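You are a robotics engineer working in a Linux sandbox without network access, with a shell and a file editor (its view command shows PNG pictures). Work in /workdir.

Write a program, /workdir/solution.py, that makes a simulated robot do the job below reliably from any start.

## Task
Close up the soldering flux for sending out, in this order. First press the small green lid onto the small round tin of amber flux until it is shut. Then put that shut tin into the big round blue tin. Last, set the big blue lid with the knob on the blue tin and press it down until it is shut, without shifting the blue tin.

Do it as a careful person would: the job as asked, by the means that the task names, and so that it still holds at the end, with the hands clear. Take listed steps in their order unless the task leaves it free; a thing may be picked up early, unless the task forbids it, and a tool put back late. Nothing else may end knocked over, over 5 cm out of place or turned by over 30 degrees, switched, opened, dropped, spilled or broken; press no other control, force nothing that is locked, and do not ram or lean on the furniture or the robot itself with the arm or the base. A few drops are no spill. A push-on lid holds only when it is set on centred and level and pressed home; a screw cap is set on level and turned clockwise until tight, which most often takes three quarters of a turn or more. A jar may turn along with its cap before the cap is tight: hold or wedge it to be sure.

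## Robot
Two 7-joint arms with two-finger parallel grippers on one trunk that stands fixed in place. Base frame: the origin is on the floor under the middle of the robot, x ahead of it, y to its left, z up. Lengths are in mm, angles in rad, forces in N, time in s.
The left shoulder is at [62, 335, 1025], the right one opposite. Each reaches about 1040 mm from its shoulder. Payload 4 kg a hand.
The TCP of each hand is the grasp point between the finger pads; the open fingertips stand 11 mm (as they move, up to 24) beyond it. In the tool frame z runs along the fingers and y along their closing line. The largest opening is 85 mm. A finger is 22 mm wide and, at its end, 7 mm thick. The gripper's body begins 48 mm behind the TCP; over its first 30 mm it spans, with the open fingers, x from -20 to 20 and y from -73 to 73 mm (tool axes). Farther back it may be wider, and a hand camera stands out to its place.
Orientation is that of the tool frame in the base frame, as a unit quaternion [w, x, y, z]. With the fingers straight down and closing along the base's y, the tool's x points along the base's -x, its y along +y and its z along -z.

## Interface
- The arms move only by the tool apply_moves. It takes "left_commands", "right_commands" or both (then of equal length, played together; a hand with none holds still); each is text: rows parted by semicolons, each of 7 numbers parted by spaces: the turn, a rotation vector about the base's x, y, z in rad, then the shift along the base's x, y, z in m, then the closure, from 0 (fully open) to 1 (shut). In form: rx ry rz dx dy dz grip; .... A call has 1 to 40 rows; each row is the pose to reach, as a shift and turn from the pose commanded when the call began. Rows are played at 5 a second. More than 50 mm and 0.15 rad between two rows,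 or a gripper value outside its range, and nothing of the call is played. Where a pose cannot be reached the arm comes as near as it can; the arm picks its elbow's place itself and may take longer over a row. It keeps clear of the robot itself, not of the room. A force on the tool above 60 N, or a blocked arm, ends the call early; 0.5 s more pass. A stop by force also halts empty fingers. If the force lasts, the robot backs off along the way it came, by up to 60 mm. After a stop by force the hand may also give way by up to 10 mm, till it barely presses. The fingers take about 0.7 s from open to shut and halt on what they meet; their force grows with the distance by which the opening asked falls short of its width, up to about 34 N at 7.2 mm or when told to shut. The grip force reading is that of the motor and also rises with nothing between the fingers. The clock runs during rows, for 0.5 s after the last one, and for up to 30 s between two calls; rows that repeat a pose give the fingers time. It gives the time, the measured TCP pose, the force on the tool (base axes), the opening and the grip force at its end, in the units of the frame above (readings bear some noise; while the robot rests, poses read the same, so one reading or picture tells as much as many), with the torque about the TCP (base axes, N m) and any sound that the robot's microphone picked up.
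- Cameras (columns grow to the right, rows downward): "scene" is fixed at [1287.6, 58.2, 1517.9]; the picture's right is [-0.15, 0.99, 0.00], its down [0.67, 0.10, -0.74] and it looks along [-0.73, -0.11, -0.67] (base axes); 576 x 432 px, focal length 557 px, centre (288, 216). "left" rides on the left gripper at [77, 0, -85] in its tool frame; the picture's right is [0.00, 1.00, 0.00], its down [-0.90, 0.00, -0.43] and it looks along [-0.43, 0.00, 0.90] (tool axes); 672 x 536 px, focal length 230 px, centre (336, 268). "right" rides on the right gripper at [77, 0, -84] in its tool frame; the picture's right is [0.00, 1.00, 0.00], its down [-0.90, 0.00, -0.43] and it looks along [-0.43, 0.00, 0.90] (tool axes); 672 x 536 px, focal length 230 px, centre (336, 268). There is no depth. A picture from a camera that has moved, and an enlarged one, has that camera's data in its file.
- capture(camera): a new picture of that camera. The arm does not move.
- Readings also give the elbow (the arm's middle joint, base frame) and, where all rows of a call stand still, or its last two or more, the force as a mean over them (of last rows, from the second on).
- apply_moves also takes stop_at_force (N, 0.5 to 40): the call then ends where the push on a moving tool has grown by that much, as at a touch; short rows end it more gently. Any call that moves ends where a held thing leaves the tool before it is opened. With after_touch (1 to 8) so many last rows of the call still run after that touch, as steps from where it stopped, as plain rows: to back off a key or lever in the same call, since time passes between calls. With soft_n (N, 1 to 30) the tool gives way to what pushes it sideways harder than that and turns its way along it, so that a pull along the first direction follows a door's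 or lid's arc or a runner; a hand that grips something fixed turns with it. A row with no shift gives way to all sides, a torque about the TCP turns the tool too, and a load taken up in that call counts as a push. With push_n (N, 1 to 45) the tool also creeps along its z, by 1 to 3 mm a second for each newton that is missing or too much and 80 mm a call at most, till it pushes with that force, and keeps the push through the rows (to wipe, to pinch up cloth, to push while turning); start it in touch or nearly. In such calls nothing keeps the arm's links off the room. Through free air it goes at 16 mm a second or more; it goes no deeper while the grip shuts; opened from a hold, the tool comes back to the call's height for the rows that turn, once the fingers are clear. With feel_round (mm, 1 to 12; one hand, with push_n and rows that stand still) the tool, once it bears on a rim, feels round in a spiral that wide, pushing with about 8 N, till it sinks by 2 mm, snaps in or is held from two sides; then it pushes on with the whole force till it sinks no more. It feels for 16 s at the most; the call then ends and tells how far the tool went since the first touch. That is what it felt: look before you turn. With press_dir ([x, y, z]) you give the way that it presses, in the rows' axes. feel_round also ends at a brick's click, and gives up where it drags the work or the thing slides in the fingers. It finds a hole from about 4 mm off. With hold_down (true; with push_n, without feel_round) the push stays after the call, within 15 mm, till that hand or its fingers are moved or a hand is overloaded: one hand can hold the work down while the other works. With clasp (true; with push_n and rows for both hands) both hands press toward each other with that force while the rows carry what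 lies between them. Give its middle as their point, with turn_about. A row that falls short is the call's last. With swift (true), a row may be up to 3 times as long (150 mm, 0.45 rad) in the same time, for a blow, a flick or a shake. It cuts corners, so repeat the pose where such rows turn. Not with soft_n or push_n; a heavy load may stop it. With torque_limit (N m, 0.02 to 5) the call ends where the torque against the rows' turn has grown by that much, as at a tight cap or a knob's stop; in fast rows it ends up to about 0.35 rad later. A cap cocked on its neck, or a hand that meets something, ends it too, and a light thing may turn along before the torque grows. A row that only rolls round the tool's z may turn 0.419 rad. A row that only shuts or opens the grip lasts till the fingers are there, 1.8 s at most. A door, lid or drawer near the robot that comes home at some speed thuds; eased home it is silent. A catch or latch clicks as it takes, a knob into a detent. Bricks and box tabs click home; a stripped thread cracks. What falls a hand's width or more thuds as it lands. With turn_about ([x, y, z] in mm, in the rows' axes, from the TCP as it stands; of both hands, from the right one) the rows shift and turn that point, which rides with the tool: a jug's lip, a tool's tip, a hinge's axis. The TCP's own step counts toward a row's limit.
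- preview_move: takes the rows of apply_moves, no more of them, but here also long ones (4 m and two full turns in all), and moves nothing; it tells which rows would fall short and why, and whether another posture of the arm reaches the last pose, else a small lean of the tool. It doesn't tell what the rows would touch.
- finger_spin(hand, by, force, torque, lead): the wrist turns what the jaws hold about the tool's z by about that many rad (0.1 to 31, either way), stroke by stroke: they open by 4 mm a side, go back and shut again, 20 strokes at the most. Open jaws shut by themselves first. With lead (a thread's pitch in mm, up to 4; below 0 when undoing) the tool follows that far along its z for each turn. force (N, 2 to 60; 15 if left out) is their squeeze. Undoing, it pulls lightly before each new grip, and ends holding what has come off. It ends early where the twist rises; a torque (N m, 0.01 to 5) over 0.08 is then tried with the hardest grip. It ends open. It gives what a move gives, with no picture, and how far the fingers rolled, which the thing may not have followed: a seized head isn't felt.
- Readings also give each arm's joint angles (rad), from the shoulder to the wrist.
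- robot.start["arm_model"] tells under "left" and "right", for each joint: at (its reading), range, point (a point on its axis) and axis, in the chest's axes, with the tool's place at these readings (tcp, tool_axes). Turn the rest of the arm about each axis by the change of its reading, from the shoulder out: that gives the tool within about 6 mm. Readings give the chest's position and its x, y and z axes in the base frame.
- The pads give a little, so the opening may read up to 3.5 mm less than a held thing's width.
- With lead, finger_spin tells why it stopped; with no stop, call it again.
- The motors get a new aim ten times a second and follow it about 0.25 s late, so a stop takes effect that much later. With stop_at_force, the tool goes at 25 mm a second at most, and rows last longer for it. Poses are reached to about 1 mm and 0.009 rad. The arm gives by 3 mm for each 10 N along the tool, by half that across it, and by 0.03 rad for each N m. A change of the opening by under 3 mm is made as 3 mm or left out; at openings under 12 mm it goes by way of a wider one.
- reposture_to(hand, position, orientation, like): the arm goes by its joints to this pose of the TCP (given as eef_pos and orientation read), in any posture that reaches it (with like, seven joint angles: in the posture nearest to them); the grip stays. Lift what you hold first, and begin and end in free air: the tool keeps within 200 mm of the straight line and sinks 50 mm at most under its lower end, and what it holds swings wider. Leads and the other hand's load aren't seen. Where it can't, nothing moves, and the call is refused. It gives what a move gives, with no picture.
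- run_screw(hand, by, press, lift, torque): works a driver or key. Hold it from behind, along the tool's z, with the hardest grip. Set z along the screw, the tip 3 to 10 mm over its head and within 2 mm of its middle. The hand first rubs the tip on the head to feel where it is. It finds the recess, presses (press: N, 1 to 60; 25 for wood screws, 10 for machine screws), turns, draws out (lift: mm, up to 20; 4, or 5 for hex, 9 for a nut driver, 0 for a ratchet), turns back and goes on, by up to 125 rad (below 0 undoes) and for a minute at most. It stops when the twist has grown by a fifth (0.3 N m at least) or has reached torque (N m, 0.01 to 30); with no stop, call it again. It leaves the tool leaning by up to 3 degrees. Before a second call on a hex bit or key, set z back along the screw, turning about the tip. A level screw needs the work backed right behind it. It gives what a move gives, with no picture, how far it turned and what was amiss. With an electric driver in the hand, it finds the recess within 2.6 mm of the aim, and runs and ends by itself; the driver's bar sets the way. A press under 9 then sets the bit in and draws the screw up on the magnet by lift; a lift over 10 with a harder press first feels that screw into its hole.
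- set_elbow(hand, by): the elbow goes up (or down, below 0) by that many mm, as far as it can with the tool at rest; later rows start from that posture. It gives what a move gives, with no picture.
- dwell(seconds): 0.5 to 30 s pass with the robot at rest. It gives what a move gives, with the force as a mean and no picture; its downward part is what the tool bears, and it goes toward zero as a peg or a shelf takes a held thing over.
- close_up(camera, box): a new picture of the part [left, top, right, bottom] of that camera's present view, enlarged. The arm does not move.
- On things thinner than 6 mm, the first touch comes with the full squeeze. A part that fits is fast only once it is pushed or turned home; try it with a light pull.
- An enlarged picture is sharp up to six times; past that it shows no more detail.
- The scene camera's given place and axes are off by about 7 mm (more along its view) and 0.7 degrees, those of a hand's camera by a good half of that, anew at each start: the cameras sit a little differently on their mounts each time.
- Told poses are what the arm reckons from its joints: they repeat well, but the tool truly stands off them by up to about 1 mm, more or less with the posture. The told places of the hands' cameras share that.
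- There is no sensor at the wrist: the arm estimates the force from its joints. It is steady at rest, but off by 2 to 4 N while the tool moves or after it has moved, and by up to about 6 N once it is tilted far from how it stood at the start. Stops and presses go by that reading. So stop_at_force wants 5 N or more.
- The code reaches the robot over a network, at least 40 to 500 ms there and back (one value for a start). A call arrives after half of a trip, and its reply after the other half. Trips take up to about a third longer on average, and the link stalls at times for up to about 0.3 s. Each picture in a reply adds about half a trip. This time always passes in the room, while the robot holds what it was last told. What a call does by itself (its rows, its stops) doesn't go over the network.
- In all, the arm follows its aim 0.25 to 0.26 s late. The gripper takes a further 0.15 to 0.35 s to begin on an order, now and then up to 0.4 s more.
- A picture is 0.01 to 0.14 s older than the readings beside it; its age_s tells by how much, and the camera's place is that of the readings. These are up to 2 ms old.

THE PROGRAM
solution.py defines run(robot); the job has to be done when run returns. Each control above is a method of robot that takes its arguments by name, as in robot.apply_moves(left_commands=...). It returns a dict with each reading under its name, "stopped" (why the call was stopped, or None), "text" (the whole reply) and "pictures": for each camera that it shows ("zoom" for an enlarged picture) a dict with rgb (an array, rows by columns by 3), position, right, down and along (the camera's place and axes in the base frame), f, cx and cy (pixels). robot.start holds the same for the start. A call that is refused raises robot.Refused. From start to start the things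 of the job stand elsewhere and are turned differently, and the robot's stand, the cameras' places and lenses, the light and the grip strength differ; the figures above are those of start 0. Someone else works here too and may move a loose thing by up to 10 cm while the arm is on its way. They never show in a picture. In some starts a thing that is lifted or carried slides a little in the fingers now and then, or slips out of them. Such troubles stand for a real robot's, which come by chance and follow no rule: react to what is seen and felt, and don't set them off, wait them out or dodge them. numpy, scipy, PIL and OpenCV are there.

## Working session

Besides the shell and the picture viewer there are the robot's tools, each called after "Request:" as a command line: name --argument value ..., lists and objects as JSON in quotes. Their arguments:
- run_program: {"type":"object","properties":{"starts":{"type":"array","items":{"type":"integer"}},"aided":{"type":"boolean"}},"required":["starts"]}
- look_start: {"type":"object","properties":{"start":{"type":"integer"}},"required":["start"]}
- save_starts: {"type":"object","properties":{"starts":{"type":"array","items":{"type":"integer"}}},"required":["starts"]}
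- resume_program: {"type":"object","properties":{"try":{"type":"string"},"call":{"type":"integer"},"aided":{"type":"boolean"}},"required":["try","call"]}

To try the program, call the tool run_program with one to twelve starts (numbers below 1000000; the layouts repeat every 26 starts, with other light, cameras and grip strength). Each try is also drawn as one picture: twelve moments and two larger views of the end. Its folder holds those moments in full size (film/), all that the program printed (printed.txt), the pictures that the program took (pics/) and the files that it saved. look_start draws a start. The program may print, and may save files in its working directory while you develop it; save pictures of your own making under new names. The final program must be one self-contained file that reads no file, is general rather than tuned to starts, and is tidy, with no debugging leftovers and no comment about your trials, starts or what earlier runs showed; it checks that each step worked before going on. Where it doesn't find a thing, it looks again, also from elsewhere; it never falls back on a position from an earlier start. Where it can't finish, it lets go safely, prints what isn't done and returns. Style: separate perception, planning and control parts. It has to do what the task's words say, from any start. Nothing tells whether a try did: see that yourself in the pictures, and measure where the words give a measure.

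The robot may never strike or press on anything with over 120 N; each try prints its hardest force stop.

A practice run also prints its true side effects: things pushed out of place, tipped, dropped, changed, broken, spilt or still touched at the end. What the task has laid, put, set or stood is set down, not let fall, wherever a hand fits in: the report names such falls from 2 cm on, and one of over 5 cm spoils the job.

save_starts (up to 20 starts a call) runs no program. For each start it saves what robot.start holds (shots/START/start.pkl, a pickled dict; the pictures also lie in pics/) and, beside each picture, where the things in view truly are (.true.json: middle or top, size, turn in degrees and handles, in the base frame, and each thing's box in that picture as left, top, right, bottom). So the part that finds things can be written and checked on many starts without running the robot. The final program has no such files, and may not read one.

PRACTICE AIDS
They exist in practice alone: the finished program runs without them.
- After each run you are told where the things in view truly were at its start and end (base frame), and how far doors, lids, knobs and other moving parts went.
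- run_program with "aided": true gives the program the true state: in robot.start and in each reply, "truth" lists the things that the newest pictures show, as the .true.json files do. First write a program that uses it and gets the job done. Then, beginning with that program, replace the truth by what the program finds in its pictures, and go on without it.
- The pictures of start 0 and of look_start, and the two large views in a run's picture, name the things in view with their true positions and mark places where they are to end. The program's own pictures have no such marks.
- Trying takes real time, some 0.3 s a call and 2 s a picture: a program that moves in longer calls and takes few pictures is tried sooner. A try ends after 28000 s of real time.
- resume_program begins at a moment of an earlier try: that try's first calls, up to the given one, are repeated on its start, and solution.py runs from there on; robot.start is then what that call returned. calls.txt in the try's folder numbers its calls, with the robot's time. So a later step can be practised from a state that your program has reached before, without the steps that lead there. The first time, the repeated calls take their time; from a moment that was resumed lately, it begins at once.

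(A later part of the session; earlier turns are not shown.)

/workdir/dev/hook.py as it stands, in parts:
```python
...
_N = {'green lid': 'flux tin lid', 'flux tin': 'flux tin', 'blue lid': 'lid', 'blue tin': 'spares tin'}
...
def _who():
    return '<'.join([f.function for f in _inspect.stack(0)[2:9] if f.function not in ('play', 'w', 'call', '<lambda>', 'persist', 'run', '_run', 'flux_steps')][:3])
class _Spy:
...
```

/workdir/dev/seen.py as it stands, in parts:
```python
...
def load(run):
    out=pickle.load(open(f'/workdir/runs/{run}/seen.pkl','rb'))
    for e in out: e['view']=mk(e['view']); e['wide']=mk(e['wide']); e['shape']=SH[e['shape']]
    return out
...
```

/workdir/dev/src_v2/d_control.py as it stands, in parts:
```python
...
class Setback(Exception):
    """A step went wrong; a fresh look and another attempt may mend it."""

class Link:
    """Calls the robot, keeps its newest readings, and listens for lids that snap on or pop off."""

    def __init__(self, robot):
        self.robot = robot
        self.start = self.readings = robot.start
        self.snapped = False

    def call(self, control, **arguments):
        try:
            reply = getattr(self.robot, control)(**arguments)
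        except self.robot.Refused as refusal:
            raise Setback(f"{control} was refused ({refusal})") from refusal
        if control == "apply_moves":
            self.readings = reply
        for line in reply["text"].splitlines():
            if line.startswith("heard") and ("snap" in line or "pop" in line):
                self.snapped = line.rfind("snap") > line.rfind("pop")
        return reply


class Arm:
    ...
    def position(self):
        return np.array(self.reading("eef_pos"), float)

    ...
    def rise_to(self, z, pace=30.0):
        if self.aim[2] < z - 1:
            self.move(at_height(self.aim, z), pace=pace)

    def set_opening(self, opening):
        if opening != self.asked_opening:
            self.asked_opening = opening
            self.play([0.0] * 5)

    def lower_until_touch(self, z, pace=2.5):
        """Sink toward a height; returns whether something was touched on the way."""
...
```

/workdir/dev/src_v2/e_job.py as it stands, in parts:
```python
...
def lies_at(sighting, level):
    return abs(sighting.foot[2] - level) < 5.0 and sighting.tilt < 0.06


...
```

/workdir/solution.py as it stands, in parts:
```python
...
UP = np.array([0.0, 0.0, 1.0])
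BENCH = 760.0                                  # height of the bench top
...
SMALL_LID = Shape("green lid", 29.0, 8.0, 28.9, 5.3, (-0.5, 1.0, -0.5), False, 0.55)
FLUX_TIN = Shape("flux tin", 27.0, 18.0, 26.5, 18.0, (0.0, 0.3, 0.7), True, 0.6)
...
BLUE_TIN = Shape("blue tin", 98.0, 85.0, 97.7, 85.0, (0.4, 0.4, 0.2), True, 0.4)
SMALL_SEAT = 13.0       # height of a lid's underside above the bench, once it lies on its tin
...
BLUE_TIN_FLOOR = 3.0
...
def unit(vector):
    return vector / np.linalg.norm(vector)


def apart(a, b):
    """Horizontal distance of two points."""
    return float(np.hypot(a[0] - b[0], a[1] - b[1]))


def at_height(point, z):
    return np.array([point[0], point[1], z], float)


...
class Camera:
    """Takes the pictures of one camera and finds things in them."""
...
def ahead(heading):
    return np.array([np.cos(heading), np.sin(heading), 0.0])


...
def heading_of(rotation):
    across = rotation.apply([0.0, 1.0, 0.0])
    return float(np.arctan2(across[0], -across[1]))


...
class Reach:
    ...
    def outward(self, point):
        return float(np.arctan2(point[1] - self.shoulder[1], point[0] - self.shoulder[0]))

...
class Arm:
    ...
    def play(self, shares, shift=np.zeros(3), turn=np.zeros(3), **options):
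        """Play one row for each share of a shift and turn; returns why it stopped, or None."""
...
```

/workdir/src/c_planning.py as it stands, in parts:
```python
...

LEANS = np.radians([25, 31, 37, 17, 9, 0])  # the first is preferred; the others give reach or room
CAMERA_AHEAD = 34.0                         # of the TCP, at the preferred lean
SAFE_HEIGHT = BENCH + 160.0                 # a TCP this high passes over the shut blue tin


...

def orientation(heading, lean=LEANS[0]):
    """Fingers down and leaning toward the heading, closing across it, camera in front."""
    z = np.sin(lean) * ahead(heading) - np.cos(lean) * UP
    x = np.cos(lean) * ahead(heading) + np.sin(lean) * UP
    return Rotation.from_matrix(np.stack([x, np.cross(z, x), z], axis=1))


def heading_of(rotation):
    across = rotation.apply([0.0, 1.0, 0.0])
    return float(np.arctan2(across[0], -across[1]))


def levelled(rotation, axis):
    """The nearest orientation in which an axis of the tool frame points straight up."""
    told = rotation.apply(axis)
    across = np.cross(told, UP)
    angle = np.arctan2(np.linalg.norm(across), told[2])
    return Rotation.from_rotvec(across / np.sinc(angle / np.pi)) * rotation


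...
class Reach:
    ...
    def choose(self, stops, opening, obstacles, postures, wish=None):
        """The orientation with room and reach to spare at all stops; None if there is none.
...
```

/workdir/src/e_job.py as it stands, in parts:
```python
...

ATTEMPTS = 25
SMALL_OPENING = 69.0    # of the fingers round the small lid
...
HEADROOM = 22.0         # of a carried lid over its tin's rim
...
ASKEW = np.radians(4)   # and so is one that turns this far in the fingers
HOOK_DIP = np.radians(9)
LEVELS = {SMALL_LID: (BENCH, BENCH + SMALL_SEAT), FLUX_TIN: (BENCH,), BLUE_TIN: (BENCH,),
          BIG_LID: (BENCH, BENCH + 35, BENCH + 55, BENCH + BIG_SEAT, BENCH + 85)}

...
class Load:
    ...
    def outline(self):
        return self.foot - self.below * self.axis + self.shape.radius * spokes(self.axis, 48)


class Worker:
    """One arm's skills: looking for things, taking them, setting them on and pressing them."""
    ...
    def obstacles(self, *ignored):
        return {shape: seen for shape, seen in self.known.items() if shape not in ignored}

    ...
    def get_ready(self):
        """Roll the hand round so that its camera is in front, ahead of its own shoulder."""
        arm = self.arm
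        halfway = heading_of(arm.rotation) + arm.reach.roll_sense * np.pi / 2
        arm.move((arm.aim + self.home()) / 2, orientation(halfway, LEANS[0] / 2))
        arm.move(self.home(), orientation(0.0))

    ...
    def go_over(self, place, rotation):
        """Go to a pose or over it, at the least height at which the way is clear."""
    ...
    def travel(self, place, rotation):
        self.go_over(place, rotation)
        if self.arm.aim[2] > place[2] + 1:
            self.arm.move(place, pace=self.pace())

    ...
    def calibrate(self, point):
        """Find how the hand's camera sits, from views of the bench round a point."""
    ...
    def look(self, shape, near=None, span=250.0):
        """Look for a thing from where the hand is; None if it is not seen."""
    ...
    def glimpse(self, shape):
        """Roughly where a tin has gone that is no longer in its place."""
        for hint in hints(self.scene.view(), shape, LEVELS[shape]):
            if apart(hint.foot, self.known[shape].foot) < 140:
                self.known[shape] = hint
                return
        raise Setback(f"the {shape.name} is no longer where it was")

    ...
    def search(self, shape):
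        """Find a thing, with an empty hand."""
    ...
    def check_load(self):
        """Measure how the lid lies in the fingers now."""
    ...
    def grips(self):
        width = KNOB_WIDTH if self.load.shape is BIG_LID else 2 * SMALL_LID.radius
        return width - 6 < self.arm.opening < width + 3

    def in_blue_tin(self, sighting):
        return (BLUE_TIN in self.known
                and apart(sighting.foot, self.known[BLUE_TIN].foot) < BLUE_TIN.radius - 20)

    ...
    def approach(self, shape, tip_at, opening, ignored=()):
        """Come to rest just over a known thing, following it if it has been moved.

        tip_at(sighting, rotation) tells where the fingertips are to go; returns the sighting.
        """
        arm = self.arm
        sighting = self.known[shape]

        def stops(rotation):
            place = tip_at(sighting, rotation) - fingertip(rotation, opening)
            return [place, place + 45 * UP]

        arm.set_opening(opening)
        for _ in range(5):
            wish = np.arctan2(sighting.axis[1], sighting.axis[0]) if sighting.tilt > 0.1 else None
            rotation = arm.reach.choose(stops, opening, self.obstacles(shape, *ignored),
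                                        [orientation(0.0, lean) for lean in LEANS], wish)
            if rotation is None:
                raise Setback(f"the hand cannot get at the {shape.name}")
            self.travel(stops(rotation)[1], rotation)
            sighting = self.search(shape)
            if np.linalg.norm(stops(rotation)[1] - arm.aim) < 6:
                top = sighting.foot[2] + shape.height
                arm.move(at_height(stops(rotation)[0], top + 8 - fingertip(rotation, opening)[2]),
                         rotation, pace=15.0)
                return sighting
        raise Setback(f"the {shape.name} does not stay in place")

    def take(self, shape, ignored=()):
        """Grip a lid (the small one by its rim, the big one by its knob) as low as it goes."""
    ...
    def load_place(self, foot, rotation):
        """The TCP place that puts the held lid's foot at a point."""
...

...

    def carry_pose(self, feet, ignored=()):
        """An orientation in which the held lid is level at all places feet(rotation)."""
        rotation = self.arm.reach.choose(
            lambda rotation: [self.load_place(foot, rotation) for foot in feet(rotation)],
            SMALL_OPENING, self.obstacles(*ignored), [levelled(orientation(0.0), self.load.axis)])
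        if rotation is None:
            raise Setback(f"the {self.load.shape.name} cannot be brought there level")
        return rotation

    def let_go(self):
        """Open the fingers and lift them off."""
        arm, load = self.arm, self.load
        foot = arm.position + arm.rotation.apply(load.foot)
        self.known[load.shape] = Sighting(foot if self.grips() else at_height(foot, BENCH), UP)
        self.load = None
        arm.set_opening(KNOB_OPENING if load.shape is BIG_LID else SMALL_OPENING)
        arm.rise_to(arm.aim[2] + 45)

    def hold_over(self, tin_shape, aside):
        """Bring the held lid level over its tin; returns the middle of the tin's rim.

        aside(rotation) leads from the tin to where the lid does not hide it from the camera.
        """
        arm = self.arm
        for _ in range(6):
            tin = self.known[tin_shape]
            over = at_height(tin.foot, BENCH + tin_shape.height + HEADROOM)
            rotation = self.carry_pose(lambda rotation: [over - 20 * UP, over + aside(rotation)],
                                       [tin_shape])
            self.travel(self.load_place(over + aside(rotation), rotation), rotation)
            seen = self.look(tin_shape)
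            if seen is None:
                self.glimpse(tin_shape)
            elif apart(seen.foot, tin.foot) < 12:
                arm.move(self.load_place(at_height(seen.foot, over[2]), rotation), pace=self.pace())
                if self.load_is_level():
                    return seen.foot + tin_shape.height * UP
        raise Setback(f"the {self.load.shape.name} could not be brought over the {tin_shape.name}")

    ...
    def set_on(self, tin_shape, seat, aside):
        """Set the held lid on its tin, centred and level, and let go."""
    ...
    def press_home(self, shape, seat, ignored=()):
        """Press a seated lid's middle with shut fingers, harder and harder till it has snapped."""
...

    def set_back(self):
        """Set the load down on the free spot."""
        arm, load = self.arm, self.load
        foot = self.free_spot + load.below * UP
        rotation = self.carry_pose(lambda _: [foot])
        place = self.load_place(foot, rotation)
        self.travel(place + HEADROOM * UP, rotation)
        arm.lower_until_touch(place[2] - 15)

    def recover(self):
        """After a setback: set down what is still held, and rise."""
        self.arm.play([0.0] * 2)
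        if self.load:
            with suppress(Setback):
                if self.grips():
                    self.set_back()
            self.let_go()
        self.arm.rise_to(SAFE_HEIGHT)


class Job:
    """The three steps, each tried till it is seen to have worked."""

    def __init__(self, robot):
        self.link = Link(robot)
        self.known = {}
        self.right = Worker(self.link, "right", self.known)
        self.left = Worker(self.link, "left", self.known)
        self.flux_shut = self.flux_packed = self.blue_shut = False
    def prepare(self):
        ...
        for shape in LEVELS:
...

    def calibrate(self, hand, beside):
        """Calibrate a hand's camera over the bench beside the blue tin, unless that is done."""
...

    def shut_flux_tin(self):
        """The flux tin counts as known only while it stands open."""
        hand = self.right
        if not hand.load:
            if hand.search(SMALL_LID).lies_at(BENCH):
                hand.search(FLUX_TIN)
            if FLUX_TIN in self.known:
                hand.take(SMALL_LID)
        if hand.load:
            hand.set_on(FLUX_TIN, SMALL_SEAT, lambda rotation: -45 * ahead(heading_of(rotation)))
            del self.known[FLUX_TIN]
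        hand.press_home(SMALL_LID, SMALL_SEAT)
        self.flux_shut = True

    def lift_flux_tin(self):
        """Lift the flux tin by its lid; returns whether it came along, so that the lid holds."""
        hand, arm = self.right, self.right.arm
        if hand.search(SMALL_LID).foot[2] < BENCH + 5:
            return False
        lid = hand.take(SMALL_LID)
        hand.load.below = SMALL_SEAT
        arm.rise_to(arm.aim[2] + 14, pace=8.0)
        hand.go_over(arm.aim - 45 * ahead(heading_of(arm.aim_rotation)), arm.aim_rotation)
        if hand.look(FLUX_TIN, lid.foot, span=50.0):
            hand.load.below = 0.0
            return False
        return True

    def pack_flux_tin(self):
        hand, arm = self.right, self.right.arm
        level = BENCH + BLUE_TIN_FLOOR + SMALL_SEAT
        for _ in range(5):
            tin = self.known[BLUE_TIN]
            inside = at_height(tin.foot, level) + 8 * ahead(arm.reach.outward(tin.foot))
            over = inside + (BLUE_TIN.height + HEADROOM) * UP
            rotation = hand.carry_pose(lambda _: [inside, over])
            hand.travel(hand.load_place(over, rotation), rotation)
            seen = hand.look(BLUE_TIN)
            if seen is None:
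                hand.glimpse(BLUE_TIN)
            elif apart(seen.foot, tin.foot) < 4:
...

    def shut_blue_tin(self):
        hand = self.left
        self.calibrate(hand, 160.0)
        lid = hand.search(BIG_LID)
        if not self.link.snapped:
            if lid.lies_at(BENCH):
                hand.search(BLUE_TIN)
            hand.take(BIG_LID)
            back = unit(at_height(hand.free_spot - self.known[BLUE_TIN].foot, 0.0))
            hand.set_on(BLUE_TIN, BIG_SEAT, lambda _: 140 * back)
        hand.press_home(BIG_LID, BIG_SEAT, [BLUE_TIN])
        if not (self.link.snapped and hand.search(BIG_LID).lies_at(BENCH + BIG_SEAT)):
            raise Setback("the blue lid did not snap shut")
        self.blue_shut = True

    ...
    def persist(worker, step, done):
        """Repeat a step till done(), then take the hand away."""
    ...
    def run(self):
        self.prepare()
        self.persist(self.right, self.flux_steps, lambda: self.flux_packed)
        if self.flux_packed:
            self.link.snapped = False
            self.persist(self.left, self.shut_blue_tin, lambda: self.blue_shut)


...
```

```bash
cd /workdir; python3 - <<'E'
def sub(f,a,b):
    s=open(f).read(); assert s.count(a)==1,(f,a,s.count(a)); open(f,'w').write(s.replace(a,b))
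J='src/e_job.py'
s=open(J).read()
i=s.index('    def shut_flux_tin(self):'); j=s.index('    def shut_blue_tin(self):')
s=s[:i]+'''    def shut_flux_tin(self):
        hand = self.right
        lid = hand.search(SMALL_LID)
        if not lid.lies_at(BENCH + SMALL_SEAT):
            if lid.lies_at(BENCH) or FLUX_TIN not in self.known:
                hand.search(FLUX_TIN)
            hand.take(SMALL_LID)
            hand.set_on(FLUX_TIN, SMALL_SEAT, lambda rotation: -45 * ahead(heading_of(rotation)))
        hand.press_home(SMALL_LID, SMALL_SEAT, [FLUX_TIN])

    def lift_flux_tin(self):
        """Lift the flux tin by its lid: it comes along only if it is shut."""
        hand, arm = self.right, self.right.arm
        hand.search(SMALL_LID)
        lid = hand.take(SMALL_LID, [FLUX_TIN])
        self.known.pop(FLUX_TIN, None)
        hand.load.below = SMALL_SEAT
        arm.rise_to(arm.aim[2] + HEADROOM, pace=8.0)
        hand.go_over(arm.aim - 45 * ahead(heading_of(arm.aim_rotation)), arm.aim_rotation)
        self.flux_shut = lid.foot[2] > BENCH + 6 and not hand.look(FLUX_TIN, lid.foot, span=50.0)
        if not self.flux_shut:
            hand.load.below = 0.0
            raise Setback("the green lid does not hold on the flux tin")

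    def lower_into_blue_tin(self):
        hand, arm = self.right, self.right.arm
        for _ in range(5):
            tin = self.known[BLUE_TIN]
            inside = at_height(tin.foot, PACKED_LEVEL) + 12 * ahead(arm.reach.outward(tin.foot))
            over = inside + (BLUE_TIN.height + HEADROOM) * UP
            rotation = hand.carry_pose(lambda _: [inside, over])
            hand.travel(hand.load_place(over, rotation), rotation)
            seen = hand.look(BLUE_TIN)
            if seen is None:
                hand.glimpse(BLUE_TIN)
            elif apart(seen.foot, tin.foot) < 4:
                break
        else:
            raise Setback("the blue tin does not stay in place")
        hand.check_load()
        floor = hand.load_place(inside, rotation)[2]
        touched = arm.lower_until_touch(floor - 14, pace=4.5)
        if not (touched and hand.grips() and abs(arm.position[2] - floor) < 9):
            raise Setback("the flux tin did not come down on the blue tin's floor")
        hand.let_go()

    def pack_flux_tin(self):
        """The first two steps: shut the flux tin and stand it in the blue tin."""
        hand = self.right
        self.calibrate(hand, -260.0)
        hand.search(BLUE_TIN)
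        if not self.flux_shut:
            self.shut_flux_tin()
        try:
            self.lift_flux_tin()
        except NoRoom:
            if not (self.flux_shut and hand.in_blue_tin(self.known[SMALL_LID])):
                raise
        else:
            self.lower_into_blue_tin()
        lid = hand.search(SMALL_LID)
        if not (lid.lies_at(PACKED_LEVEL) and hand.in_blue_tin(lid)):
            raise Setback("the flux tin does not stand in the blue tin")
        del self.known[SMALL_LID]
        self.flux_packed = True

'''+s[j:]
open(J,'w').write(s)
sub(J,'self.persist(self.right, self.flux_steps,','self.persist(self.right, self.pack_flux_tin,')
sub(J,'raise Setback(f"the hand cannot get at','raise NoRoom(f"the hand cannot get at')
sub(J,'ATTEMPTS = 25','ATTEMPTS = 20')
sub(J,'HOOK_DIP = np.radians(9)\n','HOOK_DIP = np.radians(9)\nPACKED_LEVEL = BENCH + BLUE_TIN_FLOOR + SMALL_SEAT\n')
sub('src/d_control.py','''class Link:''','''class NoRoom(Setback):
    """The hand does not fit where it has to go."""


class Link:''')
E
sed -i "s/'run', '_run', 'flux_steps')/'run', '_run', 'pack_flux_tin', '_lk')/" dev/hook.py
cat > dev/exp_green.py <<'E'

# ---- experiment: let the green lid fall at an offset from the flux tin's middle, then the shut tin into the blue one
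_look = Worker.look
def _lk(self, shape, near=None, span=250.0):
    v0 = Camera.view
    def v(cam):
        x = v0(cam); _SEEN.append(dict(shape=shape.name, view=x.__dict__, wide=x.__dict__, guess=None, true=_TRUE.get(_N[shape.name]), who='look', n=cam.link.robot.n)); return x
    Camera.view = v
    try: return _look(self, shape, near, span)
    finally: Camera.view = v0
Worker.look = _lk
def _idx(known): return min(range(len(TINS)), key=lambda i: apart(TINS[i], known[BLUE_TIN].foot))
_hold = Worker.hold_over; _done = []
def _h(self, tin_shape, aside):
    if _done: return _hold(self, tin_shape, aside)
    _done.append(1)
    tin = self.known[tin_shape]; d = OFFSETS[_idx(self.known)]
    over = at_height(tin.foot, BENCH + tin_shape.height + HEADROOM)
    rotation = self.carry_pose(lambda r: [over], [tin_shape])
    self.travel(self.load_place(over + d * unit(aside(rotation)), rotation), rotation)
    self.arm.set_opening(66.0); self.arm.set_opening(46.0)
    raise Setback('dropped lid at %d' % d)
Worker.hold_over = _h
_pack = Job.lower_into_blue_tin; _done2 = []
def _p(self):
    if _done2: return _pack(self)
    _done2.append(1)
    hand = self.right; tin = self.known[BLUE_TIN]
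    d = OFFSETS2[_idx(self.known)]
    over = at_height(tin.foot, BENCH + 16 + 85 + HEADROOM)
    rotation = hand.carry_pose(lambda r: [over])
    hand.travel(hand.load_place(over + d * unit(at_height(hand.arm.aim - over, 0)), rotation), rotation)
    hand.arm.set_opening(66.0); hand.arm.set_opening(46.0)
    raise Setback('dropped tin at %d' % d)
Job.lower_into_blue_tin = _p
def _jr(self):
    self.prepare()
    self.persist(self.right, self.pack_flux_tin, lambda: self.flux_packed)
Job.run = _jr
ATTEMPTS = 6
TINS = [(711, -64), (728, 28), (759, 33), (686, 69), (733, 2), (742, -35)]   # starts 0 2 5 6 8 1
OFFSETS = [48, 38, 29, 20, 10, 3]
OFFSETS2 = [55, 40, 20, 30, -10, 30]
E
dev/build.sh; cat dev/exp_green.py >> solution.py
```

```text
1188 solution.py
```

Request:
run_program --starts '[0,2,5,6,8,1]' --aided true

```text
start 0: the program ran to its end; ended at 261 s after 142 calls; force stops 0; side effects: none; picture: runs/018_start0/film.png
truly, at the start (base frame, mm): flux tin middle [690.0, -241.0, 769.0], turned 52.0 degrees; spares tin middle [711.0, -64.0, 802.0], turned 17.0 degrees; lid middle [740.0, 250.0, 777.0], turned -90.0 degrees
truly, at the end (base frame, mm): flux tin middle [695.0, -117.0, 773.0], turned 44.0 degrees; spares tin middle [711.0, -64.0, 802.0], turned 17.0 degrees; lid middle [740.0, 250.0, 777.0], turned -90.0 degrees; six volt battery middle [915.0, 395.0, 813.0], turned -93.0 degrees; torch charging plug middle [688.0, -701.0, 797.0], turned -90.0 degrees; torch slider middle [631.0, -705.0, 792.0], slid to 0.0 (shut 0.0, open 7.0); yellow torch middle [649.0, -705.0, 775.0], turned -90.0 degrees; flux tin lid middle [695.0, -117.0, 780.0], turned -72.0 degrees; six volt battery middle [975.0, 391.0, 813.0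], turned -89.0 degrees; soldering iron switch middle [649.0, -785.0, 800.0], turned to -12.0 degrees (shut -12.0, open 12.0); black meter lead middle [925.0, 233.0, 763.0]; fan bottom plate middle [1004.0, -464.0, 787.0], turned -68.0 degrees; power strip switch middle [740.0, -785.0, 800.0], turned to 12.0 degrees (shut -12.0, open 12.0); worn power switch button middle [981.0, -578.0, 807.0], slid to -0.0 (shut 0.0, open 3.0); worn power switch middle [989.0, -564.0, 805.0], turned -118.0 degrees; black battery wire middle [1011.0, -439.0, 796.0]
truly, parts that move: torch slider slides from 0 (shut) to 7 (open) mm: 0 at the start, 0 to 0 on the way, 0 at the end; soldering iron switch turns from -12 (shut) to 12 (open) degrees: -12 at the start, -12 to -12 on the way, -12 at the end; power strip switch turns from -12 (shut) to 12 (open) degrees: 12 at the start, 12 to 12 on the way, 12 at the end; new power switch button slides from 0 (shut) to 3 (open) mm: -0 at the start, -0 to -0 on the way, -0 at the end; worn power switch button slides from 0 (shut) to 3 (open) mm: -0 at the start, -0 to -0 on the way, -0 at the end; fan speed slider slides from 0 (shut) to 5 (open) mm: 0 at the start, 0 to 0 on the way, 0 at the end; voltmeter dial turns from 0 (shut) to 90 (open) degrees: 0 at the start, 0 to 0 on the way, 0 at the end
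Setback: dropped lid at 48.
Setback: the green lid did not lie flat.
Setback: dropped tin at 55.
Not done: shutting the blue tin.

start 2: the program ran to its end; ended at 268 s after 142 calls; force stops 0; side effects: none; picture: runs/018_start2/film.png
truly, at the start (base frame, mm): flux tin middle [811.0, -386.0, 769.0], turned 126.0 degrees; spares tin middle [728.0, 28.0, 802.0], turned -39.0 degrees; lid middle [740.0, 300.0, 777.0], turned -90.0 degrees
truly, at the end (base frame, mm): flux tin middle [812.0, -386.0, 769.0], turned 126.0 degrees; spares tin middle [728.0, 28.0, 802.0], turned -39.0 degrees; lid middle [740.0, 300.0, 777.0], turned -90.0 degrees; flux tin lid middle [773.0, -382.0, 774.0], turned -95.0 degrees; torch charging plug middle [688.0, -651.0, 797.0], turned -90.0 degrees; torch slider middle [631.0, -655.0, 792.0], slid to 0.0 (shut 0.0, open 7.0); yellow torch middle [649.0, -655.0, 775.0], turned -90.0 degrees; six volt battery middle [915.0, 445.0, 813.0], turned -93.0 degrees; soldering iron switch middle [649.0, -735.0, 800.0], turned to -12.0 degrees (shut -12.0, open 12.0); power strip switch middle [740.0, -735.0, 800.0], turned to 12.0 degrees (shut -12.0, open 12.0); six volt battery middle [975.0, 441.0, 813.0], turned -89.0 degrees; black meter lead middle [925.0, 283.0, 763.0]; worn power switch button middle [981.0, -528.0, 807.0], slid to -0.0 (shut 0.0, open 3.0); fan bottom plate middle [1004.0, -414.0, 787.0], turned -68.0 degrees; worn power switch middle [989.0, -514.0, 805.0], turned -118.0 degrees; red battery connector middle [1011.0, -422.0, 807.0], turned -68.0 degrees
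truly, parts that move: torch slider slides from 0 (shut) to 7 (open) mm: 0 at the start, 0 to 0 on the way, 0 at the end; soldering iron switch turns from -12 (shut) to 12 (open) degrees: -12 at the start, -12 to -12 on the way, -12 at the end; power strip switch turns from -12 (shut) to 12 (open) degrees: 12 at the start, 12 to 12 on the way, 12 at the end; new power switch button slides from 0 (shut) to 3 (open) mm: -0 at the start, -0 to -0 on the way, -0 at the end; voltmeter dial turns from 0 (shut) to 90 (open) degrees: 0 at the start, 0 to 0 on the way, 0 at the end; worn power switch button slides from 0 (shut) to 3 (open) mm: -0 at the start, -0 to -0 on the way, -0 at the end; fan speed slider slides from 0 (shut) to 5 (open) mm: 0 at the start, 0 to 0 on the way, 0 at the end; night lamp slider slides from 0 (shut) to 5 (open) mm: 0 at the start, 0 to 0 on the way, 0 at the end
Setback: dropped lid at 38.
Setback: the green lid did not lie flat.
Setback: the green lid did not lie flat.
Setback: the green lid did not lie flat.
Setback: the green lid did not lie flat.
Setback: the green lid did not lie flat.
Not done: shutting the flux tin, putting it into the blue tin, shutting the blue tin.

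start 5: the program ran to its end; ended at 200 s after 116 calls; force stops 0; side effects: none; picture: runs/018_start5/film.png
truly, at the start (base frame, mm): flux tin middle [811.0, -357.0, 769.0], turned -74.0 degrees; spares tin middle [759.0, 33.0, 802.0], turned 96.0 degrees; lid middle [790.0, 300.0, 777.0], turned -90.0 degrees
truly, at the end (base frame, mm): flux tin middle [762.0, 13.0, 773.0], turned -46.0 degrees; spares tin middle [759.0, 33.0, 802.0], turned 96.0 degrees; lid middle [790.0, 300.0, 777.0], turned -90.0 degrees; torch slider middle [681.0, -655.0, 792.0], slid to 0.0 (shut 0.0, open 7.0); torch charging plug middle [738.0, -651.0, 797.0], turned -90.0 degrees; yellow torch middle [699.0, -655.0, 775.0], turned -90.0 degrees; soldering iron switch middle [699.0, -735.0, 800.0], turned to -12.0 degrees (shut -12.0, open 12.0); six volt battery middle [965.0, 445.0, 813.0], turned -93.0 degrees; power strip switch middle [791.0, -735.0, 800.0], turned to 12.0 degrees (shut -12.0, open 12.0); soldering iron plug middle [703.0, -808.0, 810.0], turned -90.0 degrees
truly, parts that move: torch slider slides from 0 (shut) to 7 (open) mm: 0 at the start, 0 to 0 on the way, 0 at the end; soldering iron switch turns from -12 (shut) to 12 (open) degrees: -12 at the start, -12 to -12 on the way, -12 at the end; power strip switch turns from -12 (shut) to 12 (open) degrees: 12 at the start, 12 to 12 on the way, 12 at the end; new power switch button slides from 0 (shut) to 3 (open) mm: -0 at the start, -0 to -0 on the way, -0 at the end; voltmeter dial turns from 0 (shut) to 90 (open) degrees: 0 at the start, 0 to 0 on the way, 0 at the end; worn power switch button slides from 0 (shut) to 3 (open) mm: -0 at the start, -0 to -0 on the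 way, -0 at the end
Setback: dropped lid at 29.
Setback: dropped tin at 20.
Not done: shutting the blue tin.

start 6: the program ran to its end; ended at 268 s after 142 calls; force stops 0; side effects: none; picture: runs/018_start6/film.png
truly, at the start (base frame, mm): flux tin middle [677.0, -160.0, 769.0], turned -24.0 degrees; spares tin middle [686.0, 69.0, 802.0], turned -80.0 degrees; lid middle [740.0, 300.0, 777.0], turned -90.0 degrees
truly, at the end (base frame, mm): flux tin middle [677.0, -160.0, 769.0], turned -24.0 degrees; spares tin middle [686.0, 69.0, 802.0], turned -80.0 degrees; lid middle [740.0, 300.0, 777.0], turned -90.0 degrees; torch charging plug middle [688.0, -651.0, 797.0], turned -90.0 degrees; torch slider middle [631.0, -655.0, 792.0], slid to 0.0 (shut 0.0, open 7.0); yellow torch middle [649.0, -655.0, 775.0], turned -90.0 degrees; flux tin lid middle [650.0, -166.0, 776.0], turned -78.0 degrees; six volt battery middle [915.0, 445.0, 813.0], turned -93.0 degrees; soldering iron switch middle [649.0, -735.0, 800.0], turned to -12.0 degrees (shut -12.0, open 12.0); power strip switch middle [740.0, -735.0, 800.0], turned to 12.0 degrees (shut -12.0, open 12.0); six volt battery middle [975.0, 441.0, 813.0], turned -89.0 degrees; black meter lead middle [925.0, 283.0, 763.0]; worn power switch button middle [981.0, -528.0, 807.0], slid to -0.0 (shut 0.0, open 3.0); fan bottom plate middle [1004.0, -414.0, 787.0], turned -68.0 degrees; worn power switch middle [989.0, -514.0, 805.0], turned -118.0 degrees; soldering iron plug middle [653.0, -808.0, 810.0], turned -90.0 degrees
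truly, parts that move: torch slider slides from 0 (shut) to 7 (open) mm: 0 at the start, 0 to 0 on the way, 0 at the end; soldering iron switch turns from -12 (shut) to 12 (open) degrees: -12 at the start, -12 to -12 on the way, -12 at the end; power strip switch turns from -12 (shut) to 12 (open) degrees: 12 at the start, 12 to 12 on the way, 12 at the end; new power switch button slides from 0 (shut) to 3 (open) mm: -0 at the start, -0 to -0 on the way, -0 at the end; voltmeter dial turns from 0 (shut) to 90 (open) degrees: 0 at the start, 0 to 0 on the way, 0 at the end; worn power switch button slides from 0 (shut) to 3 (open) mm: -0 at the start, -0 to -0 on the way, -0 at the end
Setback: dropped lid at 20.
Setback: the green lid did not lie flat.
Setback: the green lid did not lie flat.
Setback: the green lid did not lie flat.
Setback: the green lid did not lie flat.
Setback: the green lid did not lie flat.
Not done: shutting the flux tin, putting it into the blue tin, shutting the blue tin.

start 8: the program ran to its end; ended at 230 s after 142 calls; force stops 0; side effects: none; picture: runs/018_start8/film.png
truly, at the start (base frame, mm): flux tin middle [757.0, -270.0, 769.0], turned 134.0 degrees; spares tin middle [733.0, 2.0, 802.0], turned -5.0 degrees; lid middle [790.0, 300.0, 777.0], turned -90.0 degrees
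truly, at the end (base frame, mm): flux tin middle [757.0, -271.0, 769.0], turned 135.0 degrees; spares tin middle [733.0, 2.0, 802.0], turned -5.0 degrees; lid middle [790.0, 300.0, 777.0], turned -90.0 degrees; flux tin lid middle [729.0, -271.0, 776.0], turned -85.0 degrees; torch slider middle [681.0, -655.0, 792.0], slid to 0.0 (shut 0.0, open 7.0); torch charging plug middle [738.0, -651.0, 797.0], turned -90.0 degrees; yellow torch middle [699.0, -655.0, 775.0], turned -90.0 degrees; soldering iron switch middle [699.0, -735.0, 800.0], turned to -12.0 degrees (shut -12.0, open 12.0); six volt battery middle [965.0, 445.0, 813.0], turned -93.0 degrees; power strip switch middle [790.0, -735.0, 800.0], turned to 12.0 degrees (shut -12.0, open 12.0); soldering iron plug middle [703.0, -808.0, 810.0], turned -90.0 degrees
truly, parts that move: torch slider slides from 0 (shut) to 7 (open) mm: 0 at the start, 0 to 0 on the way, 0 at the end; soldering iron switch turns from -12 (shut) to 12 (open) degrees: -12 at the start, -12 to -12 on the way, -12 at the end; power strip switch turns from -12 (shut) to 12 (open) degrees: 12 at the start, 12 to 12 on the way, 12 at the end; new power switch button slides from 0 (shut) to 3 (open) mm: -0 at the start, -0 to -0 on the way, -0 at the end; worn power switch button slides from 0 (shut) to 3 (open) mm: -0 at the start, -0 to -0 on the way, -0 at the end; voltmeter dial turns from 0 (shut) to 90 (open) degrees: 0 at the start, 0 to 0 on the way, 0 at the end
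Setback: dropped lid at 10.
Setback: the green lid did not lie flat.
Setback: the green lid did not lie flat.
Setback: the green lid did not lie flat.
Setback: the green lid did not lie flat.
Setback: the green lid did not lie flat.
Not done: shutting the flux tin, putting it into the blue tin, shutting the blue tin.

start 1: the program ran to its end; ended at 357 s after 190 calls; force stops 0; side effects: none; picture: runs/018_start1/film.png
truly, at the start (base frame, mm): flux tin middle [700.0, -266.0, 769.0], turned 166.0 degrees; spares tin middle [742.0, -35.0, 802.0], turned 162.0 degrees; lid middle [740.0, 350.0, 777.0], turned -90.0 degrees
truly, at the end (base frame, mm): flux tin middle [727.0, -55.0, 775.0], turned 138.0 degrees; spares tin middle [742.0, -35.0, 802.0], turned 162.0 degrees; lid middle [740.0, 350.0, 777.0], turned -90.0 degrees; torch slider middle [631.0, -605.0, 792.0], slid to 0.0 (shut 0.0, open 7.0); torch charging plug middle [688.0, -601.0, 797.0], turned -90.0 degrees; yellow torch middle [649.0, -605.0, 775.0], turned -90.0 degrees; soldering iron switch middle [649.0, -685.0, 800.0], turned to -12.0 degrees (shut -12.0, open 12.0); power strip switch middle [740.0, -685.0, 800.0], turned to 12.0 degrees (shut -12.0, open 12.0); six volt battery middle [915.0, 495.0, 813.0], turned -93.0 degrees; soldering iron plug middle [653.0, -758.0, 810.0], turned -90.0 degrees; black meter lead middle [925.0, 333.0, 763.0]; power strip cord middle [845.0, -685.0, 790.0]; power strip plug middle [743.0, -758.0, 810.0], turned -90.0 degrees; six volt battery middle [975.0, 491.0, 813.0], turned -89.0 degrees; worn power switch button middle [981.0, -478.0, 807.0], slid to -0.0 (shut 0.0, open 3.0); charger lead middle [915.0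, -611.0, 778.0]
truly, parts that move: torch slider slides from 0 (shut) to 7 (open) mm: 0 at the start, 0 to 0 on the way, 0 at the end; soldering iron switch turns from -12 (shut) to 12 (open) degrees: -12 at the start, -12 to -12 on the way, -12 at the end; power strip switch turns from -12 (shut) to 12 (open) degrees: 12 at the start, 12 to 12 on the way, 12 at the end; new power switch button slides from 0 (shut) to 3 (open) mm: -0 at the start, -0 to -0 on the way, -0 at the end; worn power switch button slides from 0 (shut) to 3 (open) mm: -0 at the start, -0 to -0 on the way, -0 at the end; fan speed slider slides from 0 (shut) to 5 (open) mm: 0 at the start, 0 to 0 on the way, 0 at the end; night lamp slider slides from 0 (shut) to 5 (open) mm: 0 at the start, 0 to 0 on the way, 0 at the end
Setback: dropped lid at 3.
Setback: the green lid did not lie flat.
Setback: dropped tin at 30.
Setback: the green lid cannot be brought there level.
Setback: the green lid was not found.
Setback: the green lid was not found.
Not done: putting it into the blue tin, shutting the blue tin.
```

```bash
cd /workdir; f(){ awk "/$2/{f=1} f" runs/018_start$1/log.txt | sed -e 's/ j \[[^]]*\]//' -e 's/  */ /g' -e 's/shut_flux_tin/SF/; s/lower_until_touch/lower/; s/ F \[[^]]*\]//' | grep -v "set_opening<app\|move<hover\|rise_to<hover" | cut -c1-135 | head -$3; }; f 2 "dropped lid" 20; echo; f 1 "dropped tin" 24 | tail -17; echo; f 5 "dropped tin" 10; for s in 0 6 8 1; do f $s "dropped lid" 14 | grep "see.*green"; done
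```

```text
>>> Setback: dropped lid at 38.
#37 t83 recover<_jr r [774.1, -383.4, 820.7] w 46.4 
#38 t85 set_opening<let_go<recover r [774.1, -383.4, 820.7] w 69.7 
#39 t87 move<rise_to<let_go r [774.2, -383.6, 866.0] w 69.7 
#40 t89 move<rise_to<recover r [774.0, -383.8, 920.0] w 69.7 
 see look<search<_jr blue tin [728.41 27.26 760.48] tilt 0.0 sup 0.88 err [ 0.41 -0.74 0.98] truetilt 0
 see look<search<SF green lid [ 775.01 -383.15 771.36] tilt 21.5 sup 1.00 err [ 2.01 -1.15 1.36] truetilt 21
#47 t104 move<go_over<travel r [772.0, -382.8, 919.4] w 69.7 
#48 t106 move<travel<approach r [771.9, -383.1, 824.4] w 69.7 
 see look<search<approach green lid [ 776.04 -382.88 772.61] tilt 17.5 sup 0.87 err [ 3.04 -0.88 2.61] truetilt 21
#51 t109 move<approach<take r [773.4, -382.6, 807.8] w 69.7 
#52 t112 lower<take<SF r [773.1, -382.3, 780.1] w 69.7 ['touch']
#53 t114 move<take<SF r [773.1, -382.8, 782.5] w 69.7 
#54 t116 set_opening<take<SF r [773.1, -382.8, 782.9] w 58.0 
 see check_load<take<SF green lid [ 776.11 -383.19 771.04] tilt 16.4 sup 0.72 err [ 2.11 -0.19 1.04] truetilt 22
>>> Setback: the green lid did not lie flat.
#57 t118 recover<_jr r [773.0, -382.8, 782.9] w 58.0 
#58 t121 set_opening<let_go<recover r [773.0, -382.8, 782.9] w 69.7 
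#59 t122 move<rise_to<let_go r [772.7, -382.4, 827.6] w 69.7 
#60 t124 move<rise_to<recover r [772.6, -382.5, 920.1] w 69.7 

#139 t263 move<travel<approach r [732.5, -60.0, 823.9] w 68.8 
 see look<search<approach green lid [731.22 -62.96 776.54] tilt 0.0 sup 1.00 err [0.22 0.04 0.54] truetilt 0
#142 t266 move<approach<take r [733.0, -60.3, 808.3] w 68.8 
#143 t270 lower<take<lift_flux_tin r [733.0, -60.6, 781.9] w 69.1 ['touch']
#144 t271 move<take<lift_flux_tin r [732.7, -60.1, 784.0] w 69.1 
#145 t274 set_opening<take<lift_flux_tin r [732.7, -59.9, 785.1] w 58.0 
 see check_load<take<lift_flux_tin green lid [731.22 -62.75 777.35] tilt 0.0 sup 0.82 err [0.22 0.25 1.35] truetilt 0
#148 t277 move<rise_to<lift_flux_tin r [733.1, -60.3, 806.3] w 58.0 
#149 t279 move<rise_to<go_over r [733.0, -60.3, 878.9] w 58.0 
#150 t281 move<go_over<lift_flux_tin r [715.2, -101.4, 878.8] w 58.0 
>>> Setback: the green lid cannot be brought there level.
#152 t283 recover<_jr r [715.2, -101.3, 878.5] w 58.0 
#153 t285 set_opening<let_go<recover r [715.2, -101.2, 878.6] w 69.8 
#154 t287 move<rise_to<let_go r [714.6, -101.4, 923.4] w 69.8 
 see look<search<_jr blue tin [741.87 -34.86 759.84] tilt 0.0 sup 0.96 err [-0.13 0.14 0.34] truetilt 0
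#160 t298 move<withdraw<places_to_look r [620.4, -417.3, 1009.9] w 69.8 
>>> Setback: the green lid was not found.

>>> Setback: dropped tin at 20.
#106 t187 recover<_jr r [760.4, 12.6, 890.7] w 46.1 
#107 t189 set_opening<let_go<recover r [760.4, 12.6, 890.6] w 68.8 
#108 t191 move<rise_to<let_go r [759.9, 12.3, 936.1] w 68.8 
 see look<search<_jr blue tin [759.27 32.93 761.05] tilt 0.0 sup 0.87 err [ 0.27 -0.07 1.55] truetilt 0
 see look<search<lift_flux_tin green lid [761.92 12.38 776.64] tilt 0.0 sup 1.00 err [-0.08 -0.62 0.64] truetilt 0
 see look<search<_jr green lid [761.94 12.38 776.6 ] tilt 0.0 sup 1.00 err [-0.06 -0.62 0.6 ] truetilt 0
#115 t195 recover<_jr r [759.9, 12.3, 935.8] w 68.8 
#116 t200 move<withdraw<_jr r [619.2, -417.6, 1009.8] w 68.8 
>>> Not done: shutting the blue tin.
 see look<search<SF green lid [ 647.8 -254.52 769.98] tilt 17.9 sup 1.00 err [-0.2 0.48 -0.02] truetilt 20
 see look<search<approach green lid [ 649.91 -253.94 770.96] tilt 16.3 sup 0.85 err [1.91 1.06 0.96] truetilt 20
 see look<search<SF green lid [ 652.14 -168.02 772.52] tilt 19.9 sup 0.82 err [ 2.14 -1.02 0.52] truetilt 24
 see look<search<approach green lid [ 653. -167.98 773.42] tilt 20.5 sup 0.84 err [ 3. -0.98 1.42] truetilt 24
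 see look<search<SF green lid [ 729.65 -270.68 772.44] tilt 24.2 sup 1.00 err [1.65 0.32 0.44] truetilt 24
 see look<search<approach green lid [ 730.94 -270.83 773.59] tilt 20.1 sup 0.84 err [2.94 0.17 1.59] truetilt 24
 see look<search<SF green lid [ 691.33 -266.91 776.74] tilt 13.6 sup 1.00 err [0.33 0.09 0.74] truetilt 14
 see look<search<approach green lid [ 691.36 -266.72 776.83] tilt 13.6 sup 0.95 err [0.36 0.28 0.83] truetilt 14
```

```bash
cd /workdir; python3 - <<'E'
def sub(f,a,b):
    s=open(f).read(); assert s.count(a)==1,(f,a,s.count(a)); open(f,'w').write(s.replace(a,b))
J='src/e_job.py'; C='src/c_planning.py'
s=open(J).read()
i=s.index('    def carry_pose(self'); j=s.index('    def let_go(self):')
s=s[:i]+'''    def resting_place(self, spot, rotation):
        """The TCP place at which the load, level or not, stands on a spot."""
        lowest = rotation.apply(self.load.outline())[:, 2].min()
        return at_height(self.load_place(spot, rotation), spot[2] - lowest)

    def carry_pose(self, stops, ignored=(), slack=0.0):
        """An orientation for all stops(rotation) that keeps the load level, or within a slack."""
        def tilt(posture):
            return np.arccos(min(posture.apply(self.load.axis)[2], 1.0))

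        others = sorted((posture for posture in POSTURES if tilt(posture) < slack), key=tilt)
        for posture in [levelled(POSTURES[0], self.load.axis)] + others:
            rotation = self.arm.reach.choose(stops, SMALL_OPENING, self.obstacles(*ignored), [posture])
            if rotation is not None:
                return rotation
        raise NoRoom(f"the {self.load.shape.name} cannot be brought there level")

'''+s[j:]
i=s.index('    def set_back(self):'); j=s.index('class Job:')
s=s[:i]+'''    def set_back(self):
        """Set the load down on the free spot."""
        rotation = self.carry_pose(lambda rotation: [self.resting_place(self.free_spot, rotation)],
                                   slack=np.pi)
        place = self.resting_place(self.free_spot, rotation)
        self.travel(place + HEADROOM * UP, rotation)
        self.arm.lower_until_touch(place[2] - 15)

    def recover(self):
        """After a setback: set down what is still held, if need be where it is, and rise."""
        self.arm.play([0.0] * 2)
        if self.load:
            for way_down in (self.set_back, lambda: self.arm.lower_until_touch(BENCH)):
                with suppress(Setback):
                    if self.grips():
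                        way_down()
                    break
            self.let_go()
        self.arm.rise_to(SAFE_HEIGHT)


'''+s[j:]
open(J,'w').write(s)
sub(J,'''            rotation = arm.reach.choose(stops, opening, self.obstacles(shape, *ignored),
                                        [orientation(0.0, lean) for lean in LEANS], wish)
''','''            obstacles = self.obstacles(shape, *ignored)
            rotation = arm.reach.choose(stops, opening, obstacles, POSTURES, wish)
''')
sub(J,'''            rotation = self.carry_pose(lambda rotation: [over - 20 * UP, over + aside(rotation)],
                                       [tin_shape])
''','''            rotation = self.carry_pose(
                lambda rotation: [self.load_place(over + offset, rotation)
                                  for offset in (-(HEADROOM + 12) * UP, aside(rotation))], [tin_shape])
''')
sub(J,'''            inside = at_height(tin.foot, PACKED_LEVEL) + 12 * ahead(arm.reach.outward(tin.foot))
            over = inside + (BLUE_TIN.height + HEADROOM) * UP
            rotation = hand.carry_pose(lambda _: [inside, over])
            hand.travel(hand.load_place(over, rotation), rotation)
''','''            spot = (at_height(tin.foot, BENCH + BLUE_TIN_FLOOR)
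                    + 10 * ahead(arm.reach.outward(tin.foot)))

            def stops(rotation):
                place = hand.resting_place(spot, rotation)
                return [place, place + (BLUE_TIN.height + HEADROOM) * UP]

            rotation = hand.carry_pose(stops, slack=0.45)
            hand.travel(stops(rotation)[1], rotation)
''')
sub(J,'floor = hand.load_place(inside, rotation)[2]','floor = stops(rotation)[0][2]')
sub(J,'''        if not (lid.lies_at(PACKED_LEVEL) and hand.in_blue_tin(lid)):''','''        if not (lid.lies_at(BENCH + BLUE_TIN_FLOOR + SMALL_SEAT) and hand.in_blue_tin(lid)):''')
sub(J,'PACKED_LEVEL = BENCH + BLUE_TIN_FLOOR + SMALL_SEAT\n','')
sub(C,'''LEANS = np.radians([25, 31, 37, 17, 9, 0])  # the first is preferred; the others give reach or room
CAMERA_AHEAD = 34.0                         # of the TCP, at the preferred lean
SAFE_HEIGHT = BENCH + 160.0                 # a TCP this high passes over the shut blue tin
''','''LEAN = np.radians(25)           # of the hand, at which its camera looks straight down
CAMERA_AHEAD = 34.0             # of the TCP, at that lean
SAFE_HEIGHT = BENCH + 160.0     # a TCP this high passes over the shut blue tin
''')
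sub(C,'lean=LEANS[0]','lean=LEAN')
sub(C,'''def heading_of(rotation):''','''# The first is preferred; the others reach farther or need less room.
POSTURES = [orientation(0.0, LEAN + np.radians(more)) for more in (0, 6, 12, -8, -16, -25)]


def heading_of(rotation):''')
sub(J,'LEANS[0] / 2','LEAN / 2')
E
sed -i 's/rotation = self.carry_pose(lambda r: \[over\], \[tin_shape\])/rotation = self.carry_pose(lambda r: [self.load_place(over, r)], [tin_shape])/; s/rotation = hand.carry_pose(lambda r: \[over\])/rotation = hand.carry_pose(lambda r: [hand.load_place(over, r)])/' dev/exp_*.py
grep -n LEANS src/*; dev/build.sh; cat dev/exp_green.py >> solution.py
```

```text
1206 solution.py
```

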